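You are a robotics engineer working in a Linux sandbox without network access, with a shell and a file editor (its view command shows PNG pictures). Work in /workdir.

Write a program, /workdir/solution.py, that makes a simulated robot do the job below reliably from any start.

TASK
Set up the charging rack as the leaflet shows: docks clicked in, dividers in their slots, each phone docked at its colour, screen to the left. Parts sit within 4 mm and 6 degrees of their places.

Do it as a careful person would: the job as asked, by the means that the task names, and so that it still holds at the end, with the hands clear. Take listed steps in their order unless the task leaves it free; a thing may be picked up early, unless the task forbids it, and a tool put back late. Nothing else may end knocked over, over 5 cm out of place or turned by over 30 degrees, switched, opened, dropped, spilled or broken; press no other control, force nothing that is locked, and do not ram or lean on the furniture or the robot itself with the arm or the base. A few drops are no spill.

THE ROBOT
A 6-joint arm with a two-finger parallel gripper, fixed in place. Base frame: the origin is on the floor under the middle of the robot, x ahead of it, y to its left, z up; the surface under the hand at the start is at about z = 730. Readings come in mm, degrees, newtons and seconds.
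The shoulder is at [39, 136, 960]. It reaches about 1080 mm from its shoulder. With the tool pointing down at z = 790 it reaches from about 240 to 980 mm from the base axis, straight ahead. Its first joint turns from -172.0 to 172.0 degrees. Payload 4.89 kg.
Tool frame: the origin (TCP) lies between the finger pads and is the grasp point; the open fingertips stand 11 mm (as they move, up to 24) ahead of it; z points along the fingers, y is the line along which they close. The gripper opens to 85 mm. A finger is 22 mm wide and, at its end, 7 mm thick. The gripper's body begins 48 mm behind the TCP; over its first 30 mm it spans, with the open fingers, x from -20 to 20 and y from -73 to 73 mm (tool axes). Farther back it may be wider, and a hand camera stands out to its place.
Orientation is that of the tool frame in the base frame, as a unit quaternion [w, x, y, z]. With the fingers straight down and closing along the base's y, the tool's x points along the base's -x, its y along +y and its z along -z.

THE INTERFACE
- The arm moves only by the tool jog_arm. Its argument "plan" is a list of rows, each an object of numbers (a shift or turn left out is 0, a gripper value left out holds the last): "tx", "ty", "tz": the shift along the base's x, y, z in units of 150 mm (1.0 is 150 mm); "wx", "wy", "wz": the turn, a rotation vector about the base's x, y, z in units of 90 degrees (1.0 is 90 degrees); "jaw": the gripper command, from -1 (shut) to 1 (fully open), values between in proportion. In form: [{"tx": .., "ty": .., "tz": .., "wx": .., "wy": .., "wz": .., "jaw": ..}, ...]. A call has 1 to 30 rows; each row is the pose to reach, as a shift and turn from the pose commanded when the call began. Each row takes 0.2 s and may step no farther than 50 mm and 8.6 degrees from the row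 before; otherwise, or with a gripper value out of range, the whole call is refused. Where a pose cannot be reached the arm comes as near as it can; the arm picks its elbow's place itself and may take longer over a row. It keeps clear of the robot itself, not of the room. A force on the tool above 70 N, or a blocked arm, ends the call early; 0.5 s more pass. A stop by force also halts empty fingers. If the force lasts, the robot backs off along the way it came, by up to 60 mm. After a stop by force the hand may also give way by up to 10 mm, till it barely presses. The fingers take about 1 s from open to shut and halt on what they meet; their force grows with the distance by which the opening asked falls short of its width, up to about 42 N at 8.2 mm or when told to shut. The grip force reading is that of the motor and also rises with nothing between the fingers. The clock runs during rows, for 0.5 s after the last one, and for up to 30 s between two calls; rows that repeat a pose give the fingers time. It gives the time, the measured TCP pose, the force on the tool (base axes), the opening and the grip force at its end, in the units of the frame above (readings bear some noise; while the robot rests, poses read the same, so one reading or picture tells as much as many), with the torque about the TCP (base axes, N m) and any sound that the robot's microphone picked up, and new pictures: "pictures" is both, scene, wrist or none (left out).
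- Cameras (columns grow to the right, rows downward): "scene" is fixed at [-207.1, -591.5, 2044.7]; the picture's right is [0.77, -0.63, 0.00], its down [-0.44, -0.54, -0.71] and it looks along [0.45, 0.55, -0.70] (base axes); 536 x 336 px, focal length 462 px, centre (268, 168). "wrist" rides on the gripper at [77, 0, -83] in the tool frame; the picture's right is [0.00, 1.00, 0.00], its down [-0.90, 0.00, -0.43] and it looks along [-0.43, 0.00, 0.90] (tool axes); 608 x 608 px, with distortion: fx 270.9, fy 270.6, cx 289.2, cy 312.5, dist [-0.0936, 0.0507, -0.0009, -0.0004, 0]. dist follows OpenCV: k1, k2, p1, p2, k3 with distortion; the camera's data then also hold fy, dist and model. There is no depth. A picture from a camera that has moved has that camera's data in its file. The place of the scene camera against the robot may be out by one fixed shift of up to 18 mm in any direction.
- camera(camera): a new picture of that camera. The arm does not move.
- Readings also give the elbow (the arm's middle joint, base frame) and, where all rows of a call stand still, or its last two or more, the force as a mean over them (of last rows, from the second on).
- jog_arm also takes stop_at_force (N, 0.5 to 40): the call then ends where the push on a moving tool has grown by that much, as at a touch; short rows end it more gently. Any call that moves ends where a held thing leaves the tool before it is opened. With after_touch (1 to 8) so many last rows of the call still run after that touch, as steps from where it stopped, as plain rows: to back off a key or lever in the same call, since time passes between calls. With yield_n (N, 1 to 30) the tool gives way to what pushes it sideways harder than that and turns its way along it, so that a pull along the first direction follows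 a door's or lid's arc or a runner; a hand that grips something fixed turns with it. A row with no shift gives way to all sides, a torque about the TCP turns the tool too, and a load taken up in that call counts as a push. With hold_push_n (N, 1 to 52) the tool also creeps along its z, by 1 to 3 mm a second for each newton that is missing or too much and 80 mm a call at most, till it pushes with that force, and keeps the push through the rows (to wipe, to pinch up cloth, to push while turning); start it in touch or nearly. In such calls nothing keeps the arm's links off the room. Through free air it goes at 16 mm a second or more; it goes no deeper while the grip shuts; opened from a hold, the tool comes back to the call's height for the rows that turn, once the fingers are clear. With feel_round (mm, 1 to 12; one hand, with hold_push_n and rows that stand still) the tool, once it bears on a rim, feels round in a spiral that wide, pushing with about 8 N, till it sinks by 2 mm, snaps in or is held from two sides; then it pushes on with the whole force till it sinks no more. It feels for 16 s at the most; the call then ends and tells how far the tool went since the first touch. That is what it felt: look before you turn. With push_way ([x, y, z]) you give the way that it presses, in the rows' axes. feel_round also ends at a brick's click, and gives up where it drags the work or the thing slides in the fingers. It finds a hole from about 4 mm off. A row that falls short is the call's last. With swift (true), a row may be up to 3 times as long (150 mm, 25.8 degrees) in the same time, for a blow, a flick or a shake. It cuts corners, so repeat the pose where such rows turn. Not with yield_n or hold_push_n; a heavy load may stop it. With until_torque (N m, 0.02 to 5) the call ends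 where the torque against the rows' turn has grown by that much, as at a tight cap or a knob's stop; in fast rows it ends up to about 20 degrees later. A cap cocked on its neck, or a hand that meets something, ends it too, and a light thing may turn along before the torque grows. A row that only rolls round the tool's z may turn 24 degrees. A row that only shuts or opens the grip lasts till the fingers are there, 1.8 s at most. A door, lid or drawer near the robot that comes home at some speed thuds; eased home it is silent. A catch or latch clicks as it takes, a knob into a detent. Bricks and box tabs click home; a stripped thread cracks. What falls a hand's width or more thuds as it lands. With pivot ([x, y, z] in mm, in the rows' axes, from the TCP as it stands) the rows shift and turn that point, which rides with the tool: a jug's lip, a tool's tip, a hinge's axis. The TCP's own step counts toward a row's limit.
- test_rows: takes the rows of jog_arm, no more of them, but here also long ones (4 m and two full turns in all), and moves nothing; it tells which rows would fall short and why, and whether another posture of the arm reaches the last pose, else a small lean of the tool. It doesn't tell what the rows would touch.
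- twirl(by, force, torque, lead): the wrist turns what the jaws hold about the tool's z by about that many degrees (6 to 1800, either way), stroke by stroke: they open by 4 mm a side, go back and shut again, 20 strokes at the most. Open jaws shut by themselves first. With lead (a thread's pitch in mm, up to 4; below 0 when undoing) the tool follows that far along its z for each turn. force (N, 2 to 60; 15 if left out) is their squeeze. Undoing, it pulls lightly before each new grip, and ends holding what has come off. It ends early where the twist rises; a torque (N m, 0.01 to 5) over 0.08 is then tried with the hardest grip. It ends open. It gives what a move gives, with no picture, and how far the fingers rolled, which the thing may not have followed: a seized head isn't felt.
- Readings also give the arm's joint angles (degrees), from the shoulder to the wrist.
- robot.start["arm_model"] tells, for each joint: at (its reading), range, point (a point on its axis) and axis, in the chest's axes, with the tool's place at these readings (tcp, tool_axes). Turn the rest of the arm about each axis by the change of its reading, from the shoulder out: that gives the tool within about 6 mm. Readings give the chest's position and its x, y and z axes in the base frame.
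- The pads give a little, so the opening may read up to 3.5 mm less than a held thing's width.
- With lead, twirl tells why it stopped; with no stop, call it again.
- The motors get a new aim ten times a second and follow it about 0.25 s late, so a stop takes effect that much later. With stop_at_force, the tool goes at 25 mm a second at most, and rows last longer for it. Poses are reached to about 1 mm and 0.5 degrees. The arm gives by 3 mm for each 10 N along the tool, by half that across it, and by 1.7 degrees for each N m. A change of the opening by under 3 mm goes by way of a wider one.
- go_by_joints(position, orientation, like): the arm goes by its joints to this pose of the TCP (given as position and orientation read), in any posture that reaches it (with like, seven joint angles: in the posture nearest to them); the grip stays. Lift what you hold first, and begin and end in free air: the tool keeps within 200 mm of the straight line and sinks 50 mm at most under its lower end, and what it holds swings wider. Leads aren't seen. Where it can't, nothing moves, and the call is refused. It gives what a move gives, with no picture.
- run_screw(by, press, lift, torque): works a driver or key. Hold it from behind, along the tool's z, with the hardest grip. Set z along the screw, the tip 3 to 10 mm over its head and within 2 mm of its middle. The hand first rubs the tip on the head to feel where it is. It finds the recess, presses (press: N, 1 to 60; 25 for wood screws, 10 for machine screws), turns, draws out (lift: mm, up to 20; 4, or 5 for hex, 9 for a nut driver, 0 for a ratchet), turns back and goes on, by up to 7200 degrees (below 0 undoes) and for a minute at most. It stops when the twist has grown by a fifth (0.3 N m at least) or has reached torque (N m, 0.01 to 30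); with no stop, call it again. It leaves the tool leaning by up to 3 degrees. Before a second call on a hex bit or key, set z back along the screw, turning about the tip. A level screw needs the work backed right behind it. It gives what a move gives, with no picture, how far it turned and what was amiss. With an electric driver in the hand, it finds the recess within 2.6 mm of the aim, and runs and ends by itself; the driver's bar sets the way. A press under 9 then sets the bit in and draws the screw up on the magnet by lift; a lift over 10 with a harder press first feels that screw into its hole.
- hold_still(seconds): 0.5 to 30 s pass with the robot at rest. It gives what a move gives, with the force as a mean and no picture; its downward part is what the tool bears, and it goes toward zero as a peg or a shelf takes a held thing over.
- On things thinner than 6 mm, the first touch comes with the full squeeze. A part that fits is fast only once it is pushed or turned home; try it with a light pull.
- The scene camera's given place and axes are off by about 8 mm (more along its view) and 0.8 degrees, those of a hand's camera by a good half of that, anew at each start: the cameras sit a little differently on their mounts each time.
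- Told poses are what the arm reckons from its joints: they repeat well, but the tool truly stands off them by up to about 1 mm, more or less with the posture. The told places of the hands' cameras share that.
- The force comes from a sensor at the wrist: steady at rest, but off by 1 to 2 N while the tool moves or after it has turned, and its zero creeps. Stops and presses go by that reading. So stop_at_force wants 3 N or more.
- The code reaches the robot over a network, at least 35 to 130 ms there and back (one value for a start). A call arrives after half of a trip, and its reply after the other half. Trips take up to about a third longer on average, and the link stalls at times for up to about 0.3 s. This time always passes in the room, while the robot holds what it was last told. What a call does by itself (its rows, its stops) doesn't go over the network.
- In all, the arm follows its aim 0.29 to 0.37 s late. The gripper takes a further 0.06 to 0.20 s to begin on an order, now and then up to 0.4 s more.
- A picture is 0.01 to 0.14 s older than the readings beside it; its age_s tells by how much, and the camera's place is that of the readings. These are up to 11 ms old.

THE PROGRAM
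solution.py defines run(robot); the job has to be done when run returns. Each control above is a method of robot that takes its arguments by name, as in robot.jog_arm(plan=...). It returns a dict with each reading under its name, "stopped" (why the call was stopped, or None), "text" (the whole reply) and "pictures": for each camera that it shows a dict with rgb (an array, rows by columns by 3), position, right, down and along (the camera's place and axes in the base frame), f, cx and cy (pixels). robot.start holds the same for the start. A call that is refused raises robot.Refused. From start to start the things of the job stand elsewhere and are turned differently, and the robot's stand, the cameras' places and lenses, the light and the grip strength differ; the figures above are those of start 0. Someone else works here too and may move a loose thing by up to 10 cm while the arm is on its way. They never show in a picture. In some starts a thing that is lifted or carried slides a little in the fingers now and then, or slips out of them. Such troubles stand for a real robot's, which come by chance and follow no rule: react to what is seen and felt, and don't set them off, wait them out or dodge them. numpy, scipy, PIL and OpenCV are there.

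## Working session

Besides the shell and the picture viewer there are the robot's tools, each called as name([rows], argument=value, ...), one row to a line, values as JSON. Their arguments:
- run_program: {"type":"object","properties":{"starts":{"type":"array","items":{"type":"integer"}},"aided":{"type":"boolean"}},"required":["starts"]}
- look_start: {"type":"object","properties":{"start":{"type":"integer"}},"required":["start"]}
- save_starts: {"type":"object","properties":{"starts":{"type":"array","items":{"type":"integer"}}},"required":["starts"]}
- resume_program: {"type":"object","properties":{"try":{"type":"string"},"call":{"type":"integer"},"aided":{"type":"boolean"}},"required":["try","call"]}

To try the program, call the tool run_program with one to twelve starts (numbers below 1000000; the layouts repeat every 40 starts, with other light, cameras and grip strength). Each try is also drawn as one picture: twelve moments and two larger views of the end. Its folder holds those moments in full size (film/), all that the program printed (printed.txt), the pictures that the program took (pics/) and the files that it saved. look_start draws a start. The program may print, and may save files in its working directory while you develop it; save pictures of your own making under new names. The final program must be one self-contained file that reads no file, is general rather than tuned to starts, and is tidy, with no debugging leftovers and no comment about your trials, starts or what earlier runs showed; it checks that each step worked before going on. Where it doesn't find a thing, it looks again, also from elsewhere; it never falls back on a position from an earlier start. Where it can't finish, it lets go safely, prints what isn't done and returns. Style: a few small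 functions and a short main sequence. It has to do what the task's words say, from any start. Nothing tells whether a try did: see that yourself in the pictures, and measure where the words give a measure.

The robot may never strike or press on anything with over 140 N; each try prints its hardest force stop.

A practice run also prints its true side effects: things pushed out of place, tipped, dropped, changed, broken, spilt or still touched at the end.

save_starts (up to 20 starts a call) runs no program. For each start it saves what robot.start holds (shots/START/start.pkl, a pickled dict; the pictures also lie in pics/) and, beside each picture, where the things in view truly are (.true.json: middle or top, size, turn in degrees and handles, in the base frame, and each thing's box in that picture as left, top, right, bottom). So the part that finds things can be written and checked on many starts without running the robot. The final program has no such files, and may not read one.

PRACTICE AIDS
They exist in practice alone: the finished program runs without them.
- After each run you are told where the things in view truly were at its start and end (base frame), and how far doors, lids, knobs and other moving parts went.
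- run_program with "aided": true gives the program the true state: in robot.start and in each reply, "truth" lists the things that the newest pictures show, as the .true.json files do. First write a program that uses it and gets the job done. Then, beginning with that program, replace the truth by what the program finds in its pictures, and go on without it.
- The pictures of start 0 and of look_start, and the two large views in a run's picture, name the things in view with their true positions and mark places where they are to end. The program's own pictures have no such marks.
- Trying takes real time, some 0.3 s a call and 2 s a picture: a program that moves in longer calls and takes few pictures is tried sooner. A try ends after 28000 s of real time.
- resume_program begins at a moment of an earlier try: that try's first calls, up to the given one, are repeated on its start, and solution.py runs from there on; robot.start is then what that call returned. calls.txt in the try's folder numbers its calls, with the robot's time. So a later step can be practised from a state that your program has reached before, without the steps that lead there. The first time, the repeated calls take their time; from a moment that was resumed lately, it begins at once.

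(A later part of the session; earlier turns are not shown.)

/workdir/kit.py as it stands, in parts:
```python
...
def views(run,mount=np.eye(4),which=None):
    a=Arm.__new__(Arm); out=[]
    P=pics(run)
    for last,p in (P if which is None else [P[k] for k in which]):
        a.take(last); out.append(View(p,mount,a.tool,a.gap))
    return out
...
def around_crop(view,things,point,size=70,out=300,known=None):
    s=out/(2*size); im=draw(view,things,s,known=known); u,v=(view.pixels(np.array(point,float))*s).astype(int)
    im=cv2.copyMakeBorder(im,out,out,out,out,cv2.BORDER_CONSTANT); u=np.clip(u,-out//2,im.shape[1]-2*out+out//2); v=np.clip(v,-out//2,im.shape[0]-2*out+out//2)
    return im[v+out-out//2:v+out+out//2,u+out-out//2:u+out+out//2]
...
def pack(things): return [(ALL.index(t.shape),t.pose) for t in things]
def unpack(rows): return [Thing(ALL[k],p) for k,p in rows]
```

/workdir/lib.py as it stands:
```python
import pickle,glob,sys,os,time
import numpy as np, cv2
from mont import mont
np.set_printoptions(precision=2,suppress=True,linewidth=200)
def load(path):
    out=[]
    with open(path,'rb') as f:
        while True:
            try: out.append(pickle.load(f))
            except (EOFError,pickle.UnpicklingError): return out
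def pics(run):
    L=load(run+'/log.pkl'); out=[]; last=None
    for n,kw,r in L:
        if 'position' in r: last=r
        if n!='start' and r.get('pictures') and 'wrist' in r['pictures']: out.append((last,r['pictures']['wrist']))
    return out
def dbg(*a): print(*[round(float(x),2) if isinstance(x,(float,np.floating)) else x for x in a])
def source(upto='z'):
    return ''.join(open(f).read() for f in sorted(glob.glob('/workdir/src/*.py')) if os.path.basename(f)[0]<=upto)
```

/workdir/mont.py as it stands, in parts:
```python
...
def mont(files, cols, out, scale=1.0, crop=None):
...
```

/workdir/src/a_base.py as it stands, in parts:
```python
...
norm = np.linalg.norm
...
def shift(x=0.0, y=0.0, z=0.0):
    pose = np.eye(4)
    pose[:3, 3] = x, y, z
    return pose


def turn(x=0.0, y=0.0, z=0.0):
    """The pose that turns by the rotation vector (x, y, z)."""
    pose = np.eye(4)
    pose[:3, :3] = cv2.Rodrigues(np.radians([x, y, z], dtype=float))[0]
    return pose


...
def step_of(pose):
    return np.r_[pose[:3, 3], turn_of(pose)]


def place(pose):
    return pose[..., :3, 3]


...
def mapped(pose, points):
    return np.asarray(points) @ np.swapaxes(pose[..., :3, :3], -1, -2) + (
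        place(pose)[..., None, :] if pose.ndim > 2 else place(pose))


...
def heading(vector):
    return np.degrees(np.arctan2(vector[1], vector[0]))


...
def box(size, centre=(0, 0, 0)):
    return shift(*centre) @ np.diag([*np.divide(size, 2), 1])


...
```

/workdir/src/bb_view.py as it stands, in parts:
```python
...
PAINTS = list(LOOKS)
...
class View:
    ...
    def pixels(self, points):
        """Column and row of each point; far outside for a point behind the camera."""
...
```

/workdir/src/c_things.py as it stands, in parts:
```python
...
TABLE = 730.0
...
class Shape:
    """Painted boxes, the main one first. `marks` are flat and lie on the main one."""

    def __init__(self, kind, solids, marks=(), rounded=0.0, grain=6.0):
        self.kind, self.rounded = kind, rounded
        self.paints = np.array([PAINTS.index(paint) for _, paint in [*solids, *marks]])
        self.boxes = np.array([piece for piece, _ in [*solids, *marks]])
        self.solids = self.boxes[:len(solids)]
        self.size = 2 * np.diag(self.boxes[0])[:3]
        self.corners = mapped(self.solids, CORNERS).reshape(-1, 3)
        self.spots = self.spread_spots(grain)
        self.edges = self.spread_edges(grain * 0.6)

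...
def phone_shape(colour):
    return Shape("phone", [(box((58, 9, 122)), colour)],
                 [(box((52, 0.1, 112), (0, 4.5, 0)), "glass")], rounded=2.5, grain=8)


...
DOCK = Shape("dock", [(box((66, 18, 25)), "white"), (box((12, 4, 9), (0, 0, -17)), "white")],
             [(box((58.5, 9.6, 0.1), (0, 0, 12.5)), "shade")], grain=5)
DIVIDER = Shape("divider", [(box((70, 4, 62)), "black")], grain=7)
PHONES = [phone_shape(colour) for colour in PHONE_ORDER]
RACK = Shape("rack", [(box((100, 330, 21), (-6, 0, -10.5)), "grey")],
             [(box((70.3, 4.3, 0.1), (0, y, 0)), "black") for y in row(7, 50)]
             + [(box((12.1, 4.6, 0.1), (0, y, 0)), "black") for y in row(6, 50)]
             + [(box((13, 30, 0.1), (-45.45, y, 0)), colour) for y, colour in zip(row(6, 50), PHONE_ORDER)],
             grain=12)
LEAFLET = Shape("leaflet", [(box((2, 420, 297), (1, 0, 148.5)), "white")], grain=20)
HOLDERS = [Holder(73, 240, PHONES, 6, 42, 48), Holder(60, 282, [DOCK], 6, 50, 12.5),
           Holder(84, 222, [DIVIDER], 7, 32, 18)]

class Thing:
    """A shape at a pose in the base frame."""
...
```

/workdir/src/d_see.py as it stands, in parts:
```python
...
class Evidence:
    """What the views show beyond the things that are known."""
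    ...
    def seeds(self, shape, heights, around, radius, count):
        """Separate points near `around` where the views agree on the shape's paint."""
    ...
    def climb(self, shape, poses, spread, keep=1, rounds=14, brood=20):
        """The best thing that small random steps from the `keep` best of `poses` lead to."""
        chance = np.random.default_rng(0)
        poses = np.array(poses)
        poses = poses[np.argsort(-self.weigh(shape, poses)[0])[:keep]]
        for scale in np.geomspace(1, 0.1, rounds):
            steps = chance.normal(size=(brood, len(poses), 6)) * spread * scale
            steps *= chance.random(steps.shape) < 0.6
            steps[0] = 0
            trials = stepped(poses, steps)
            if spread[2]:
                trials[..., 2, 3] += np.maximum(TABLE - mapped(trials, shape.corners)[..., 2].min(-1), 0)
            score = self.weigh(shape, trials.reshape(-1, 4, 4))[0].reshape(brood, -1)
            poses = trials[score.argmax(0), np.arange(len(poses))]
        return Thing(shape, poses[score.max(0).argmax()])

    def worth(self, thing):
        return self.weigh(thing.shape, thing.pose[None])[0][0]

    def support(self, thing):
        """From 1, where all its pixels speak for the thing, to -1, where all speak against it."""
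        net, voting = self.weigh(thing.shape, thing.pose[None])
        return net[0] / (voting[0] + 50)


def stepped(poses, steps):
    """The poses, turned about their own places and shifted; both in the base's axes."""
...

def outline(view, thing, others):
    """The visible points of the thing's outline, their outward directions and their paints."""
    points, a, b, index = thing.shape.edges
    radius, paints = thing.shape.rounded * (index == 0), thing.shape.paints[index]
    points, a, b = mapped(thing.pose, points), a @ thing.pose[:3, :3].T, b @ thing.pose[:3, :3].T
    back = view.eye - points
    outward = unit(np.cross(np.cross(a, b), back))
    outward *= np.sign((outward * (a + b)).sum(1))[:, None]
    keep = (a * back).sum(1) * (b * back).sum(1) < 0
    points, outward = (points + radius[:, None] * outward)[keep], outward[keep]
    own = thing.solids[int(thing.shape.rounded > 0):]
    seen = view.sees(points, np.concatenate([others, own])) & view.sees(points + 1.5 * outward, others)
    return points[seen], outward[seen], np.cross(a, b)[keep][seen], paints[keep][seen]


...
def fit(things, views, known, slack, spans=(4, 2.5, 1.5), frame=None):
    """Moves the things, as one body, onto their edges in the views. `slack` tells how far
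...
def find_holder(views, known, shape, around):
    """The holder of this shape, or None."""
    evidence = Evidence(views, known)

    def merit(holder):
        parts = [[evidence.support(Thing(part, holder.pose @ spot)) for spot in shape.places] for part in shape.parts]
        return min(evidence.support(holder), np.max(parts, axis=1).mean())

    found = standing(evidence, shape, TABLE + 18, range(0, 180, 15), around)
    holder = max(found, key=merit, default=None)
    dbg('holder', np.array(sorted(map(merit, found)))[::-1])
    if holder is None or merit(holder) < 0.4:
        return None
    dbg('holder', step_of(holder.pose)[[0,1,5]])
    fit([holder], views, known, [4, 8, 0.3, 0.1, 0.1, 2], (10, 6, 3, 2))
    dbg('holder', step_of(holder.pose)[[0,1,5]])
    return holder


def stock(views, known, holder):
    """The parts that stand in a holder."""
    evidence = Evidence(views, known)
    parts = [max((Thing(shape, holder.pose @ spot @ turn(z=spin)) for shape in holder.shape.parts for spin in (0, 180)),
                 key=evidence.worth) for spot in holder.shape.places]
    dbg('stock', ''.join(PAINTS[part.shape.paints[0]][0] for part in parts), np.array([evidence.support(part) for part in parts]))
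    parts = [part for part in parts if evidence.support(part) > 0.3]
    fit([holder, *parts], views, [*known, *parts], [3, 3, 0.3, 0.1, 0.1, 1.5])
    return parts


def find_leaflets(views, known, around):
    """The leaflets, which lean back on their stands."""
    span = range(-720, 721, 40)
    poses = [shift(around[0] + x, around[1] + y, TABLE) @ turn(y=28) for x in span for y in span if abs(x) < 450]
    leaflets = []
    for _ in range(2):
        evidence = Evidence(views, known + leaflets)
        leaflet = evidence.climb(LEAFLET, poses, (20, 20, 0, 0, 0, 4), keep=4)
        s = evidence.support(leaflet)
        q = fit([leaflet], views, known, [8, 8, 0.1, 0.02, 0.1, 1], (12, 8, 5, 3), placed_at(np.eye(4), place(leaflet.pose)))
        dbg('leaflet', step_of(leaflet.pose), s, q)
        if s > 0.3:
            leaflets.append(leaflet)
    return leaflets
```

```bash
cd /workdir; python - <<'E'
p='/workdir/src/d_see.py'; t=open(p).read()
i=t.index('def stock'); j=t.index('def find_leaflets')
t=t[:i]+'''def stock(views, known, holder):
    """The parts that stand in a holder. Each is judged twice, as they hide one another."""
    parts = [None] * len(holder.shape.places)
    for _ in range(2):
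        for k, spot in enumerate(holder.shape.places):
            parts[k] = None
            evidence = Evidence(views, [*known, *filter(None, parts)])
            part = max((Thing(shape, holder.pose @ spot @ turn(z=spin))
                        for shape in holder.shape.parts for spin in (0, 180)), key=evidence.worth)
            dbg('stock', PAINTS[part.shape.paints[0]][0] + '%.1f' % evidence.support(part))
            parts[k] = part if evidence.support(part) > 0.2 else None
        standing = list(filter(None, parts))
        fit([holder, *standing], views, [*known, *standing], [3, 3, 0.3, 0.1, 0.1, 1.5])
    return standing


def find_loose(views, known, shape, around, radius):
    """The likeliest part of this shape that lies about, or None."""
    evidence = Evidence(views, known)
    chance = np.random.default_rng(1)
    found = []
    for seed in evidence.seeds(shape, TABLE + np.array([5, 15, 30, 50]), around, radius, 3):
        steps = np.c_[chance.normal(size=(1200, 3)) * shape.size.max() / [7, 7, 14],
                      Rotation.random(1200, rng=chance).as_rotvec(degrees=True)]
        found.append(evidence.climb(shape, above_table(shape, stepped(shift(*seed), steps)), (5, 5, 3, 12, 12, 12), 10))
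    best = max(found, key=evidence.worth, default=None)
    dbg('loose', np.array([evidence.support(f) for f in found]), np.array([evidence.worth(f) for f in found]))
    if best is None or evidence.support(best) < 0.4:
        return None
    rivals = []
    for flip in shape.flips:
        rival = evidence.climb(shape, above_table(shape, np.array([best.pose @ flip] * 3)), (3, 3, 2, 8, 8, 8), 3)
        rivals.append((fit([rival], views, known, [3, 3, 3, 6, 6, 6], (3, 2, 1.5)), evidence.support(rival), evidence.worth(rival), rival))
    dbg('rivals', np.array([r[:3] for r in rivals]).T)
    return max(rivals, key=lambda r: r[0] * r[2])[-1]


def find_leaflets(views, known, around):
    """The leaflets, which lean back on their stands."""
    span = range(-720, 721, 40)
    poses = [shift(around[0] + x, around[1] + y, TABLE) @ turn(y=28) for x in span for y in span if abs(x) < 450]
    leaflets = []
    for _ in range(2):
        evidence = Evidence(views, known + leaflets)
        foot = evidence.climb(LEAFLET_FOOT, poses, (20, 20, 0, 0, 0, 3), keep=4)
        if evidence.support(foot) > 0.4:
            leaflets.append(Thing(LEAFLET, foot.pose))
            fit(leaflets[-1:], views, known, [8, 8, 0.1, 0.02, 0.1, 1], (12, 8, 5, 3), shift(*place(foot.pose)))
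    return leaflets
'''
t=t.replace('''            if spread[2]:
                trials[..., 2, 3] += np.maximum(TABLE - mapped(trials, shape.corners)[..., 2].min(-1), 0)
''','''            if spread[2]:
                trials = above_table(shape, trials)
''')
t=t.replace('''def outline(''','''def above_table(shape, poses):
    """The poses, raised where the shape would sink into the table."""
    poses[..., 2, 3] += np.maximum(TABLE - mapped(poses, shape.corners)[..., 2].min(-1), 0)
    return poses


def outline(''')
t=t.replace("merit(holder) < 0.4","merit(holder) < 0.25")
open(p,'w').write(t)
p='/workdir/src/c_things.py'; t=open(p).read()
t=t.replace('''grain=20)
''','''grain=20)
LEAFLET_FOOT = Shape("leaflet", [(box((2, 420, 100), (1, 0, 50)), "white")], grain=15)
''')
t=t.replace("marks=(), rounded=0.0, grain=6.0):\n        self.kind, self.rounded = kind, rounded","marks=(), flips=(), rounded=0.0, grain=6.0):\n        self.kind, self.rounded, self.flips = kind, rounded, [np.eye(4), *flips]")
t=t.replace('''"shade")], grain=5)''','''"shade")],
             [turn(x=90), turn(x=180), turn(x=-90)], grain=4)''').replace('''"black")], grain=7)''','''"black")], flips=[turn(y=90)], grain=7)''').replace('''"glass")], rounded''','''"glass")],
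                 [turn(x=180), turn(y=180), turn(z=180)], rounded''')
t=t.replace('''"""Painted boxes, the main one first. `marks` are flat and lie on the main one."""''','''"""Painted boxes, the main one first. `marks` are flat and lie on the main one.
    Turned by one of `flips`, the shape looks much the same."""''')
open(p,'w').write(t)
E
cat > tmp/t3.py <<'E'
from kit import *
import kit
C=pickle.load(open('tmp/cal.pkl','rb')); out={}; ims=[]
kit.dbg=lambda *a: print(*a[1:],end=' ') if a[0] in ('stock',) else None
for r in sorted(glob.glob('runs/010_*'+(sys.argv[1] if len(sys.argv)>1 else ''))):
    V=views(r,C[r][0],(0,1,2,3,9)); known=[Thing(RACK,C[r][1])]; T=pickle.load(open(r+'/truth.pkl','rb')); t0=time.time()
    print(r); c=place(known[0].pose)
    for sh in HOLDERS: known.append(find_holder(V,known,sh,c))
    known+=find_leaflets(V,known,c); print([step_of(t.pose)[[0,1,5]] for t in known[4:]])
    for h in known[1:4]:
        ps=stock(V,known,h); known+=ps
        e=[]
        for p in ps:
            t=min([t for t in T if p.shape.kind in t['name']],key=lambda t:norm(t['centre']-place(p.pose)))
            e.append(np.r_[place(p.pose)-t['centre'],(heading(p.pose[:3,1])-t['yaw']+90)%180-90])
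            if p.shape.kind=='phone' and (PAINTS[p.shape.paints[0]] not in t['name'] or p.pose[0,1]>0): print('WRONG',t['name'])
        print(np.median(e,0) if h.shape is not HOLDERS[1] else round(time.time()-t0))
    out[r]=pack(known)
pickle.dump(out,open('tmp/known.pkl','wb'))
E
./py tmp/t3.py | sed 's/\b0\././g; s/  */ /g; s/array//g; s/\(\.[0-9]\)[0-9]*/\1/g; s/\([a-z]\)0\./\1./g'
```

```text
runs/010_start100
[([921.4, 263.1, 1.3]), ([ 976.4, -298.3, -.2])]
b.7 y.5 p.6 r.7 w.6 g.7 b.7 y.5 p.7 r.7 w.7 g.7 [ .4 -.2 .3 -.1]
w-.4 w1.0 w.9 w.9 w.9 w.8 w-.5 w.9 w.9 w.9 w.9 w.9 23
b.6 b.8 b.7 b.4 b.4 b.6 b.8 b.5 b.7 b.7 b.3 b.3 b.5 b.8 [ .6 .3 -.1 .6]
runs/010_start103
[([953.1, 335.9, 1.0]), ([ 971.8, -171.0, -.4])]
b.6 y.6 p.7 r.7 w.8 g.7 b.6 y.6 p.7 r.7 w.6 g.7 WRONG small red phone
WRONG small white phone
[-.0 -1.4 -.0 -.1]
w.9 w.9 w.9 w.9 w.9 w.9 w.9 w.9 w.9 w.9 w.9 w.9 23
b.8 b.7 b.8 b.9 b.9 b.9 b.8 b.7 b.7 b.9 b.9 b.9 b.9 b.9 [-1.0 -.2 -.8 -.0]
runs/010_start105
[([927.4, 334.9 , -.4]), ([ 925.8, -219.1, -.0])]
b.8 y.7 p.5 r.6 w.7 g.7 b.7 y.8 p.6 r.6 w.7 g.7 [ .0 .1 -.2 -.0]
w-.8 w.9 w.9 w1.0 w1.0 w-.9 w-.8 w.9 w.9 w.9 w1.0 w-.9 22
b.6 b.7 b.9 b.8 b.9 b.9 b.8 b.5 b.6 b.8 b.8 b.9 b.9 b.9 [ .2 .6 -.6 .4]
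runs/010_start111
[([927.3, 521.0, .6]), ([ 925.6, -120.5, -.0])]
b.8 y.7 p.6 r.6 w.7 g.7 b.8 y.8 p.6 r.6 w.7 g.7 [-.0 -1.1 .2 -.1]
w-.5 w1.0 w1.0 w1.0 w1.0 w-.9 w-.5 w1.0 w1.0 w1.0 w1.0 w-.9 23
b.8 b.8 b.9 b.9 b.9 b.9 b.9 b.8 b.8 b.9 b.9 b.9 b.9 b.9 [-.0 -.1 -.5 -.2]
runs/010_start113
[([852.5, 413.2, -2.6]), ([ 874.3, -221.5, -.0])]
b.7 y.7 p.5 r.6 w.5 g.6 b.6 y.8 p.6 r.6 w.5 g.6 WRONG small white phone
[-.3 -1.9 -.2 -.0]
w.9 w-.7 w.9 w1.0 w1.0 w-.9 w.9 w-.7 w.9 w1.0 w1.0 w-.9 21
b.2 b.3 b.7 b.7 b.8 b.9 b.9 b.2 b.3 b.7 b.7 b.8 b.9 b.9 [-.5 -1.0 -.4 .4]
runs/010_start117
[([924.4, 430.1 , .4]), ([ 924.7, -120.5, -.3 ])]
b.7 y.8 p.8 r.7 w.5 g.6 b.6 y.8 p.8 r.7 w.5 g.6 [ 1.1 -.8 -.2 -.6 ]
w-.7 w-.6 w1.0 w1.0 w1.0 w-1.0 w-.7 w-.6 w1.0 w1.0 w1.0 w-1.0 21
b.6 b.7 b.8 b.9 b.9 b.9 b.8 b.6 b.7 b.8 b.9 b.9 b.9 b.8 [ .7 -.2 -.6 -.4]
runs/010_start82
[([912.5, 248.3, 3.7]), ([ 925.4, -249.8, .0])]
b.7 y.6 p.6 r.7 w.8 g.7 b.7 y.6 p.7 r.7 w.6 g.8 WRONG small red phone
WRONG small white phone
[-1.1 -.5 -.1 .5]
w-.9 w1.0 w1.0 w.9 w.9 w-.8 w-.9 w1.0 w1.0 w1.0 w.9 w-.8 22
b.4 b.7 b.8 b.7 b.8 b.9 b.9 b.4 b.6 b.9 b.8 b.8 b.9 b.8 [-.4 -.3 -.6 .4]
runs/010_start85
[([820.4, 384.1, -.8]), ([ 822.2, -170.1, -.2])]
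b.5 y.4 p.6 r.8 w.7 g.6 b.5 y.4 p.6 r.8 w.7 g.6 [ .4 -.7 -.1 -.4]
w-.9 w1.0 w.9 w.9 w1.0 w.9 w-.9 w1.0 w.9 w.9 w1.0 w1.0 22
b.5 b.7 b.8 b.8 b.8 b.8 b.9 b.4 b.7 b.8 b.8 b.8 b.8 b.9 [-.9 .1 -.7 -.5]
runs/010_start86
[([915.7 , 456.9, 2.4 ]), ([ 927.8, -170.1, .1])]
b.5 y.9 p.6 r.6 w.7 g.7 b.5 y.9 p.6 r.6 w.7 g.8 [ .6 -.3 .2 -.3]
w-.8 w1.0 w1.0 w1.0 w1.0 w.9 w-.8 w1.0 w1.0 w1.0 w1.0 w1.0 22
b.3 b.6 b.5 b.4 b.7 b.8 b.9 b.2 b.6 b.6 b.5 b.7 b.9 b.9 [ .6 -.5 -.3 .4]
runs/010_start90
[([897.3, 227.8, 1.9]), ([ 925.3, -203.4, .1])]
b.8 y.6 p.6 r.7 w.6 g.6 b.8 y.6 p.6 r.7 w.6 g.7 [-1.7 -. .2 .6]
w-.9 w.9 w.9 w.9 w.9 w-.8 w-.9 w.9 w1.0 w.9 w.9 w-.8 23
b.6 b.8 b.9 b.9 b.9 b.9 b.9 b.6 b.7 b.9 b.9 b.9 b.9 b.9 [-1.3 -.0 -.2 .4]
runs/010_start97
[([911.2, 237.0, 3.9]), ([ 925.9, -298.9 , .0])]
b.8 y.6 p.6 r.7 w.7 g.6 b.8 y.6 p.6 r.7 w.6 g.7 WRONG small white phone
[-.9 -.7 -.2 -.3]
w-.9 w1.0 w.9 w.9 w-.9 w-.7 w-.9 w1.0 w.9 w.9 w-.9 w-.7 21
b.6 b.7 b.8 b.8 b.8 b.8 b.8 b.7 b.7 b.8 b.8 b.8 b.8 b.8 [-.6 -.1 -.2 .9 ]
runs/010_start99
[([970.3, 227.0, 1.2]), ([ 974.0, -248.4, -.2])]
b.7 y.6 p.7 r.7 w.6 g.7 b.7 y.6 p.6 r.7 w.5 g.7 WRONG small white phone
[ .1 -.2 .1 .2]
w-.9 w.9 w1.0 w.9 w.9 w-.9 w-.9 w.9 w.9 w.9 w.9 w-.9 21
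b.6 b.7 b.9 b.8 b.7 b.7 b.8 b.8 b.8 b.9 b.8 b.7 b.7 b.8 [-.3 -.0 -.6 .4]
```

```bash
cd /workdir; python - <<'E'
p='/workdir/src/d_see.py'; t=open(p).read()
i=t.index('def stock'); j=t.index('def find_loose')
t=t[:i]+'''def stock(views, known, holder):
    """The parts that stand in a holder; they all face the same way."""
    evidence = Evidence(views, known)
    rows = [[max((Thing(shape, holder.pose @ spot @ turn(z=spin)) for shape in holder.shape.parts), key=evidence.worth)
             for spot in holder.shape.places] for spin in (0, 180)]
    dbg('stock', [round(sum(map(evidence.worth, parts))) for parts in rows])
    parts = max(rows, key=lambda parts: sum(map(evidence.worth, parts)))
    dbg('stock', *[PAINTS[part.shape.paints[0]][0] + '%.1f' % evidence.support(part) for part in parts])
    parts = [part for part in parts if evidence.support(part) > 0.1]
    fit([holder, *parts], views, [*known, *parts], [3, 3, 0.3, 0.1, 0.1, 1.5])
    return parts


'''+t[j:]
open(p,'w').write(t)
E
sed -i 's/"black": .*/"black": ((0.13, 0.08, -1.2), (0.06, 0.06, 0.45)),/' src/bb_view.py
./py tmp/t3.py | sed 's/\b0\././g; s/  */ /g; s/array//g; s/\(\.[0-9]\)[0-9]*/\1/g; s/\([a-z]\)0\./\1./g' | grep -v "^\[(\| w.*w.*w" 
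cat > tmp/t6.py <<'E'
from kit import *
import kit
C=pickle.load(open('tmp/cal.pkl','rb')); K=pickle.load(open('tmp/known.pkl','rb')); ims=[]
kit.dbg=lambda *a: print('   ',*[str(x).replace('\n','') for x in a]) if len(sys.argv)>1 else None
for r in sorted(glob.glob('runs/010_*'+(sys.argv[1] if len(sys.argv)>1 else ''))):
    V=views(r,C[r][0],(0,1,2,3)); known=unpack(K[r]); T=pickle.load(open(r+'/truth.pkl','rb')); t0=time.time()
    h=[t for t in known if t.shape is HOLDERS[1]][0]; print(r)
    for k in range(6-sum(t.shape is DOCK for t in known)):
        d=find_loose(V,known,DOCK,place(h.pose),280)
        if d is None: print('  none'); break
        known.append(d); c=mapped(d.pose,[0,0,-4.5]); t=min([t for t in T if 'dock' in t['name']],key=lambda t:norm(t['centre']-c))
        print('  ',c,c-t['centre'],'tilt',round(np.degrees(np.arccos(d.pose[2,2]))),t['tilt'],'yaw',round(heading(d.pose[:3,1])%180),t['yaw']%180,round(time.time()-t0))
        v=min(V[1:],key=lambda v:norm(v.pixels(c)-(290,200))); ims.append(around_crop(v,[d],c,45,225,known))
mont(ims,8,'tmp/m.png')
E
./py tmp/t6.py
```

```text
runs/010_start100
[9068, 4488] b.7 y.5 p.6 r.6 w.6 g.5 [ .5 -.2 .1 -.1]
[16227, 16227] b.7 b.9 b.8 b.6 b.6 b.7 b.9 [ .6 .2 -.1 .6]
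runs/010_start103
[7624, 5151] b.6 y.6 p.6 r.6 w.6 g.5 [-.0 -1.4 -.0 -.1]
[19158, 19158] b.8 b.8 b.9 b.9 b.9 b.9 b.8 [-1.0 -.2 -.5 -.0]
runs/010_start105
[8158, 5338] b.8 y.7 p.5 r.6 w.6 g.6 [ .0 .1 -.1 .0]
[22687, 22687] b.7 b.7 b.9 b.9 b.9 b1.0 b.9 [ .1 .7 -.4 .5]
runs/010_start111
[6867, 4614] b.8 y.7 p.6 r.6 w.7 g.6 [-.0 -1.0 .1 -.1]
[23486, 23486] b.8 b.9 b.9 b.9 b.9 b.9 b.9 [-.1 -.1 -.3 -.2]
runs/010_start113
[8639, 4765] b.7 y.7 p.5 r.6 w.6 g.5 [-.4 -1.9 -.1 -.0]
[16165, 16165] b.3 b.5 b.8 b.8 b.8 b.9 b.9 [-.4 -1.2 -.3 .4]
runs/010_start117
[6496, 3925] b.7 y.8 p.8 r.7 w.5 g.6 [ 1.1 -.8 -.1 -.6]
[17470, 17470] b.7 b.7 b.9 b.9 b.9 b.9 b.8 [ .7 -.2 -.3 -.4]
runs/010_start82
[8660, 7599] b.7 y.6 p.6 r.6 w.5 g.5 [-1.1 -.5 -.0 .5]
[15541, 15541] b.5 b.8 b.9 b.8 b.8 b.9 b.9 [-.5 -.2 -.3 .4]
runs/010_start85
[5410, 3450] b.5 y.4 p.6 r.8 w.6 g.6 [ .4 -.7 -.1 -.4]
[14575, 14575] b.6 b.8 b.9 b.9 b.9 b.9 b.9 [-1. .2 -.4 -.5]
runs/010_start86
[7444, 4892] b.5 y.8 p.6 r.5 w.6 g.6 [ .6 -.2 .1 -.3 ]
[15609, 15609] b.4 b.7 b.6 b.5 b.7 b.9 b.9 [ .5 -.5 -.2 .4]
runs/010_start90
[7735, 3547] b.8 y.6 p.6 r.6 w.6 g.6 [-1.6 .0 .1 .5]
[21917, 21917] b.7 b.8 b.9 b.9 b.9 b.9 b.9 [-1.3 -.0 -.1 .4]
runs/010_start97
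[10099, 8475] b.8 y.6 p.5 r.6 w.6 g.5 [-.9 -.7 -.1 -.3]
[14664, 14664] b.7 b.8 b.8 b.8 b.8 b.9 b.9 [-.6 -.1 -.0 .8]
runs/010_start99
[9338, 6206] b.7 y.6 p.6 r.6 w.5 g.5 [ .2 -.2 .0 .2]
[19668, 19668] b.7 b.8 b.9 b.8 b.8 b.8 b.9 [-.3 -.0 -.4 .4]
runs/010_start100
   [859.75 362.57 751.41] [0.75 0.57 1.41] tilt 23 25 yaw 27 25.0 8
runs/010_start103
runs/010_start105
   [830.2  154.   747.16] [  23.2  -229.     -8.84] tilt 1 0 yaw 119 90.0 8
   [828.42 525.65 739.9 ] [-0.58  0.65  0.9 ] tilt 97 90 yaw 59 73.0 16
runs/010_start111
   [838.77 256.47 747.3 ] [   3.77 -222.53   -8.7 ] tilt 1 0 yaw 103 96.0 8
   [839.72 611.69 750.64] [-0.28 -0.31  0.64] tilt 23 23 yaw 21 18.0 16
runs/010_start113
   [750.67 126.4  745.95] [  30.67 -229.6   -10.05] tilt 0 0 yaw 65 89.0 8
   [763.86 423.59 750.42] [-0.14 -1.41 -0.58] tilt 26 26 yaw 88 89.0 15
runs/010_start117
   [789.99 583.22 746.56] [ 0.99 -0.78 -0.44] tilt 1 0 yaw 158 158.0 8
   [846.02 231.49 746.69] [   9.02 -277.51   -9.31] tilt 1 0 yaw 69 86.0 14
   [898.4  576.3  739.57] [ 1.4  -0.7   0.57] tilt 95 90 yaw 26 1.0 22
runs/010_start82
   [820.69 402.74 747.44] [-0.31 -0.26 -0.56] tilt 25 24 yaw 140 140.0 7
   [849.04  77.53 746.49] [  34.04 -186.47   -9.51] tilt 21 0 yaw 46 98.0 15
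runs/010_start85
   [657.09 218.73 737.55] [ -81.91 -160.27  -18.45] tilt 90 0 yaw 89 77.0 8
runs/010_start86
   [861.74 621.67 740.19] [0.74 0.67 1.19] tilt 96 90 yaw 50 60.0 8
runs/010_start90
   [790.81 165.84 748.8 ] [ -12.19 -231.16   -7.2 ] tilt 2 0 yaw 139 103.0 7
   [748.92 539.95 738.  ] [-2.08  0.95 -1.  ] tilt 83 90 yaw 138 126.0 13
runs/010_start97
   [779.66  43.9  749.81] [ -30.34 -201.1    -6.19] tilt 19 0 yaw 151 90.0 7
   [842.29 384.48 747.44] [-0.71 -0.52  0.44] tilt 1 0 yaw 119 119.0 14
   [843.67  70.13 748.66] [  33.67 -174.87   -7.34] tilt 2 0 yaw 123 90.0 21
runs/010_start99
   [881.95  98.16 739.7 ] [  48.95 -179.84  -16.3 ] tilt 100 0 yaw 149 85.0 8
   [882.27 445.03 746.35] [ 0.27  0.03 -0.65] tilt 2 0 yaw 127 127.0 15
```

View /workdir/tmp/m.png

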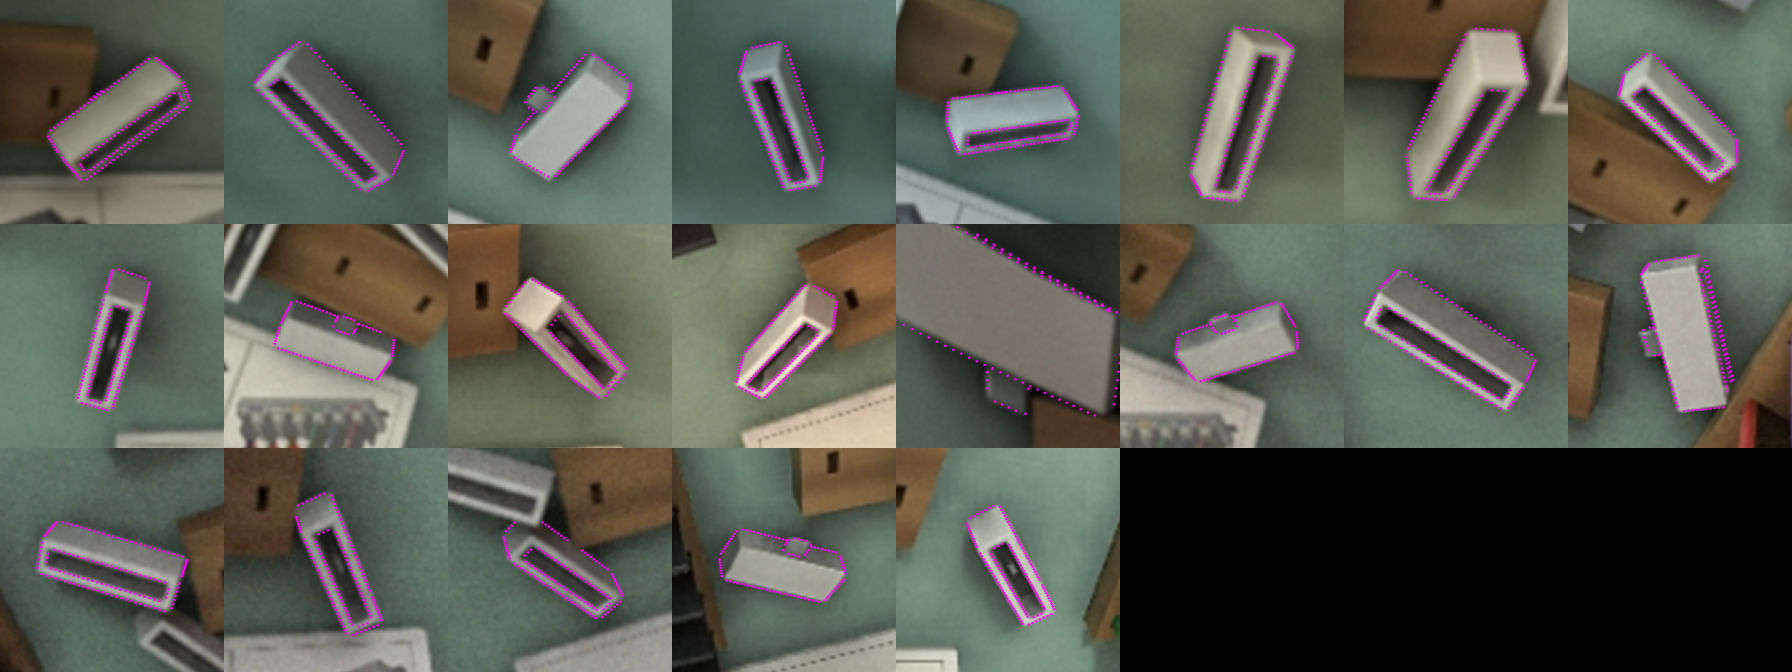

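```bash
cd /workdir; sed -n '/^def run/,$p' runs/008_start0/solution.py | head -60; cut -c1-230 runs/008_start0/printed.txt | sed -n 1,34p
```

```text
def run(robot):
    global print
    F=open('full.txt','w')
    print=lambda *a,**k:builtins.print(*a,file=F,flush=True)
    P=lambda *a: builtins.print(*a)
    a=Arm(robot)
    X,Y=580.13,269.42
    def trial(y,zrim,depth,offs,L):
        out=[]
        for dx,dy,yaw,pitch in offs:
            R=ori(yaw,pitch); d=-R[:,2]*L-[0,0,L]
            a.go([X+dx+d[0],y+dy+d[1],zrim+5],R); a.go([X+dx+d[0],y+dy+d[1],zrim+4],R)
            p0=a.p.copy(); f0=np.array(a.last['ft_force'])
            a.go([a.p[0],a.p[1],zrim-depth],step=3,stop_at_force=12)
            out.append(f"({p0[0]-X-d[0]:.1f},{p0[1]-y-d[1]:.1f},{yaw},{pitch}):{zrim-a.p[2]:.1f}")
            a.go([a.p[0],a.p[1],zrim+6],step=10)
        P(*out)
    O=[(0,0,0,0),(0,1,0,0),(0,-1,0,0),(0,1.5,0,0),(0,-1.5,0,0),(0,2.2,0,0),(0,-2.2,0,0),(0,3,0,0),(1,0,0,0),(-1,0,0,0),(2,0,0,0),(-2,0,0,0),(3,0,0,0),(-3,0,0,0),(0,0,2,0),(0,0,-4,0),(0,0,0,3)]
    a.go([714,298,830],ori(1),gap=36)
    a.go([714,298,776],ori(1)); a.go([714,298,776],ori(1))
    a.grip(0)
    a.go([714,298,830],ori(1))
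    a.go([X,Y+25,830],ori(0))
    P('dock');trial(Y+25,788.5,5,O,37)
    a.go([X+2.5,Y+25+2.5,791],ori(0))
    a.take(robot.jog_arm(plan=[dict(tz=0)]*2,hold_push_n=20,feel_round=5),'feel'); P(a.p,a.last['time']-LOG[-2]['time'],a.last['text'].split('\n')[-3:],[k for k in a.last])
    a.grip(32)
    a.go([X,Y+25,870],ori(0))
    a.go([592,17,870],ori(-94),gap=18)
    a.go([592,17,798],ori(-94));a.go([592,17,798],ori(-94))
    a.grip(0)
    a.go([592,17,870],ori(-94))
    a.go([X,Y,870],ori(0))
    P('div');trial(Y,814.5,8,O,63)
    a.go([X+2.5,Y+2.5,817],ori(0))
    a.take(robot.jog_arm(plan=[dict(tz=0)]*2,hold_push_n=15,feel_round=5),'feel'); P(a.p,a.last['time']-LOG[-2]['time'],a.last['text'].split('\n')[-1:])
    a.grip(16)
    a.go([X,Y,920],ori(0))
    a.go([570,576,920],ori(87),gap=24)
    a.go([570,576,855],ori(87));a.go([570,576,855],ori(87))
    a.grip(0)
    a.go([570,576,930],ori(87))
    a.go([X,Y+25,930],ori(0))
    P('phone');trial(Y+25,896.5,7,O,120)
    a.go([X+2.5,Y+25+2.5,899],ori(0))
    a.take(robot.jog_arm(plan=[dict(tz=0)]*2,hold_push_n=20,feel_round=5),'feel'); P(a.p,a.last['time']-LOG[-2]['time'],a.last['text'].split('\n')[-1:])
    a.grip(24)
    a.go([X,Y+25,950],ori(0),pic='wrist')
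    a.go([380,-100,900],ori(-40))
    a.go([330,-150,1000],ori(-40,0),pic='both')
    pickle.dump(LOG,open('log.pkl','wb'))
dock
(-0.1,-0.2,0,0):5.9 (-0.2,1.6,0,0):-0.6 (0.2,-1.5,0,0):-0.9 (-0.0,1.5,0,0):-0.6 (-0.1,-1.1,0,0):4.5 (0.2,2.5,0,0):-0.8 (0.1,-2.2,0,0):-0.7 (-0.3,3.7,0,0):-0.9 (1.0,0.2,0,0):4.6 (-0.8,-0.4,0,0):4.9 (2.0,-0.5,0,0):-0.8 (-2.2,-0.5,0,
[580.1 294.1 779.4] 7.0 ['chest axes: [[1.0, 0.0, 0.0], [0.0, 1.0, 0.0], [0.0, 0.0, 1.0]]', 'heard: snap', 'stopped in row 2: it sank and bears again, or is held from two sides; the commanded pose is now the measured one'] ['stopp
div
(0.1,-0.3,0,0):-0.4 (0.2,1.0,0,0):-0.5 (0.3,-1.3,0,0):-0.5 (-0.4,1.3,0,0):-0.9 (0.2,-1.1,0,0):-0.8 (0.3,2.2,0,0):-0.7 (0.1,-2.2,0,0):-0.8 (0.6,2.5,0,0):-0.8 (1.0,-0.1,0,0):-0.3 (-0.7,0.2,0,0):0.9 (2.3,0.1,0,0):-0.3 (-2.2,0.4,0,0):
[578.7 267.9 802.2] 13.599999999999994 ['stopped in row 2: it sank and bears again, or is held from two sides; the commanded pose is now the measured one']
phone
(-0.2,-0.9,0,0):6.4 (0.1,1.0,0,0):6.5 (-0.3,-1.1,0,0):6.6 (0.1,1.4,0,0):0.2 (-0.4,-1.8,0,0):0.4 (-0.3,2.7,0,0):0.4 (-0.2,-2.5,0,0):0.2 (0.1,2.7,0,0):0.2 (1.2,-0.8,0,0):6.7 (-1.2,-0.0,0,0):0.9 (2.1,0.5,0,0):6.9 (-2.2,-0.6,0,0):0.9 
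[582.6 294.3 879.2] 7.100000000000023 ['stopped in row 2: it sank and bears again, or is held from two sides; the commanded pose is now the measured one']
```

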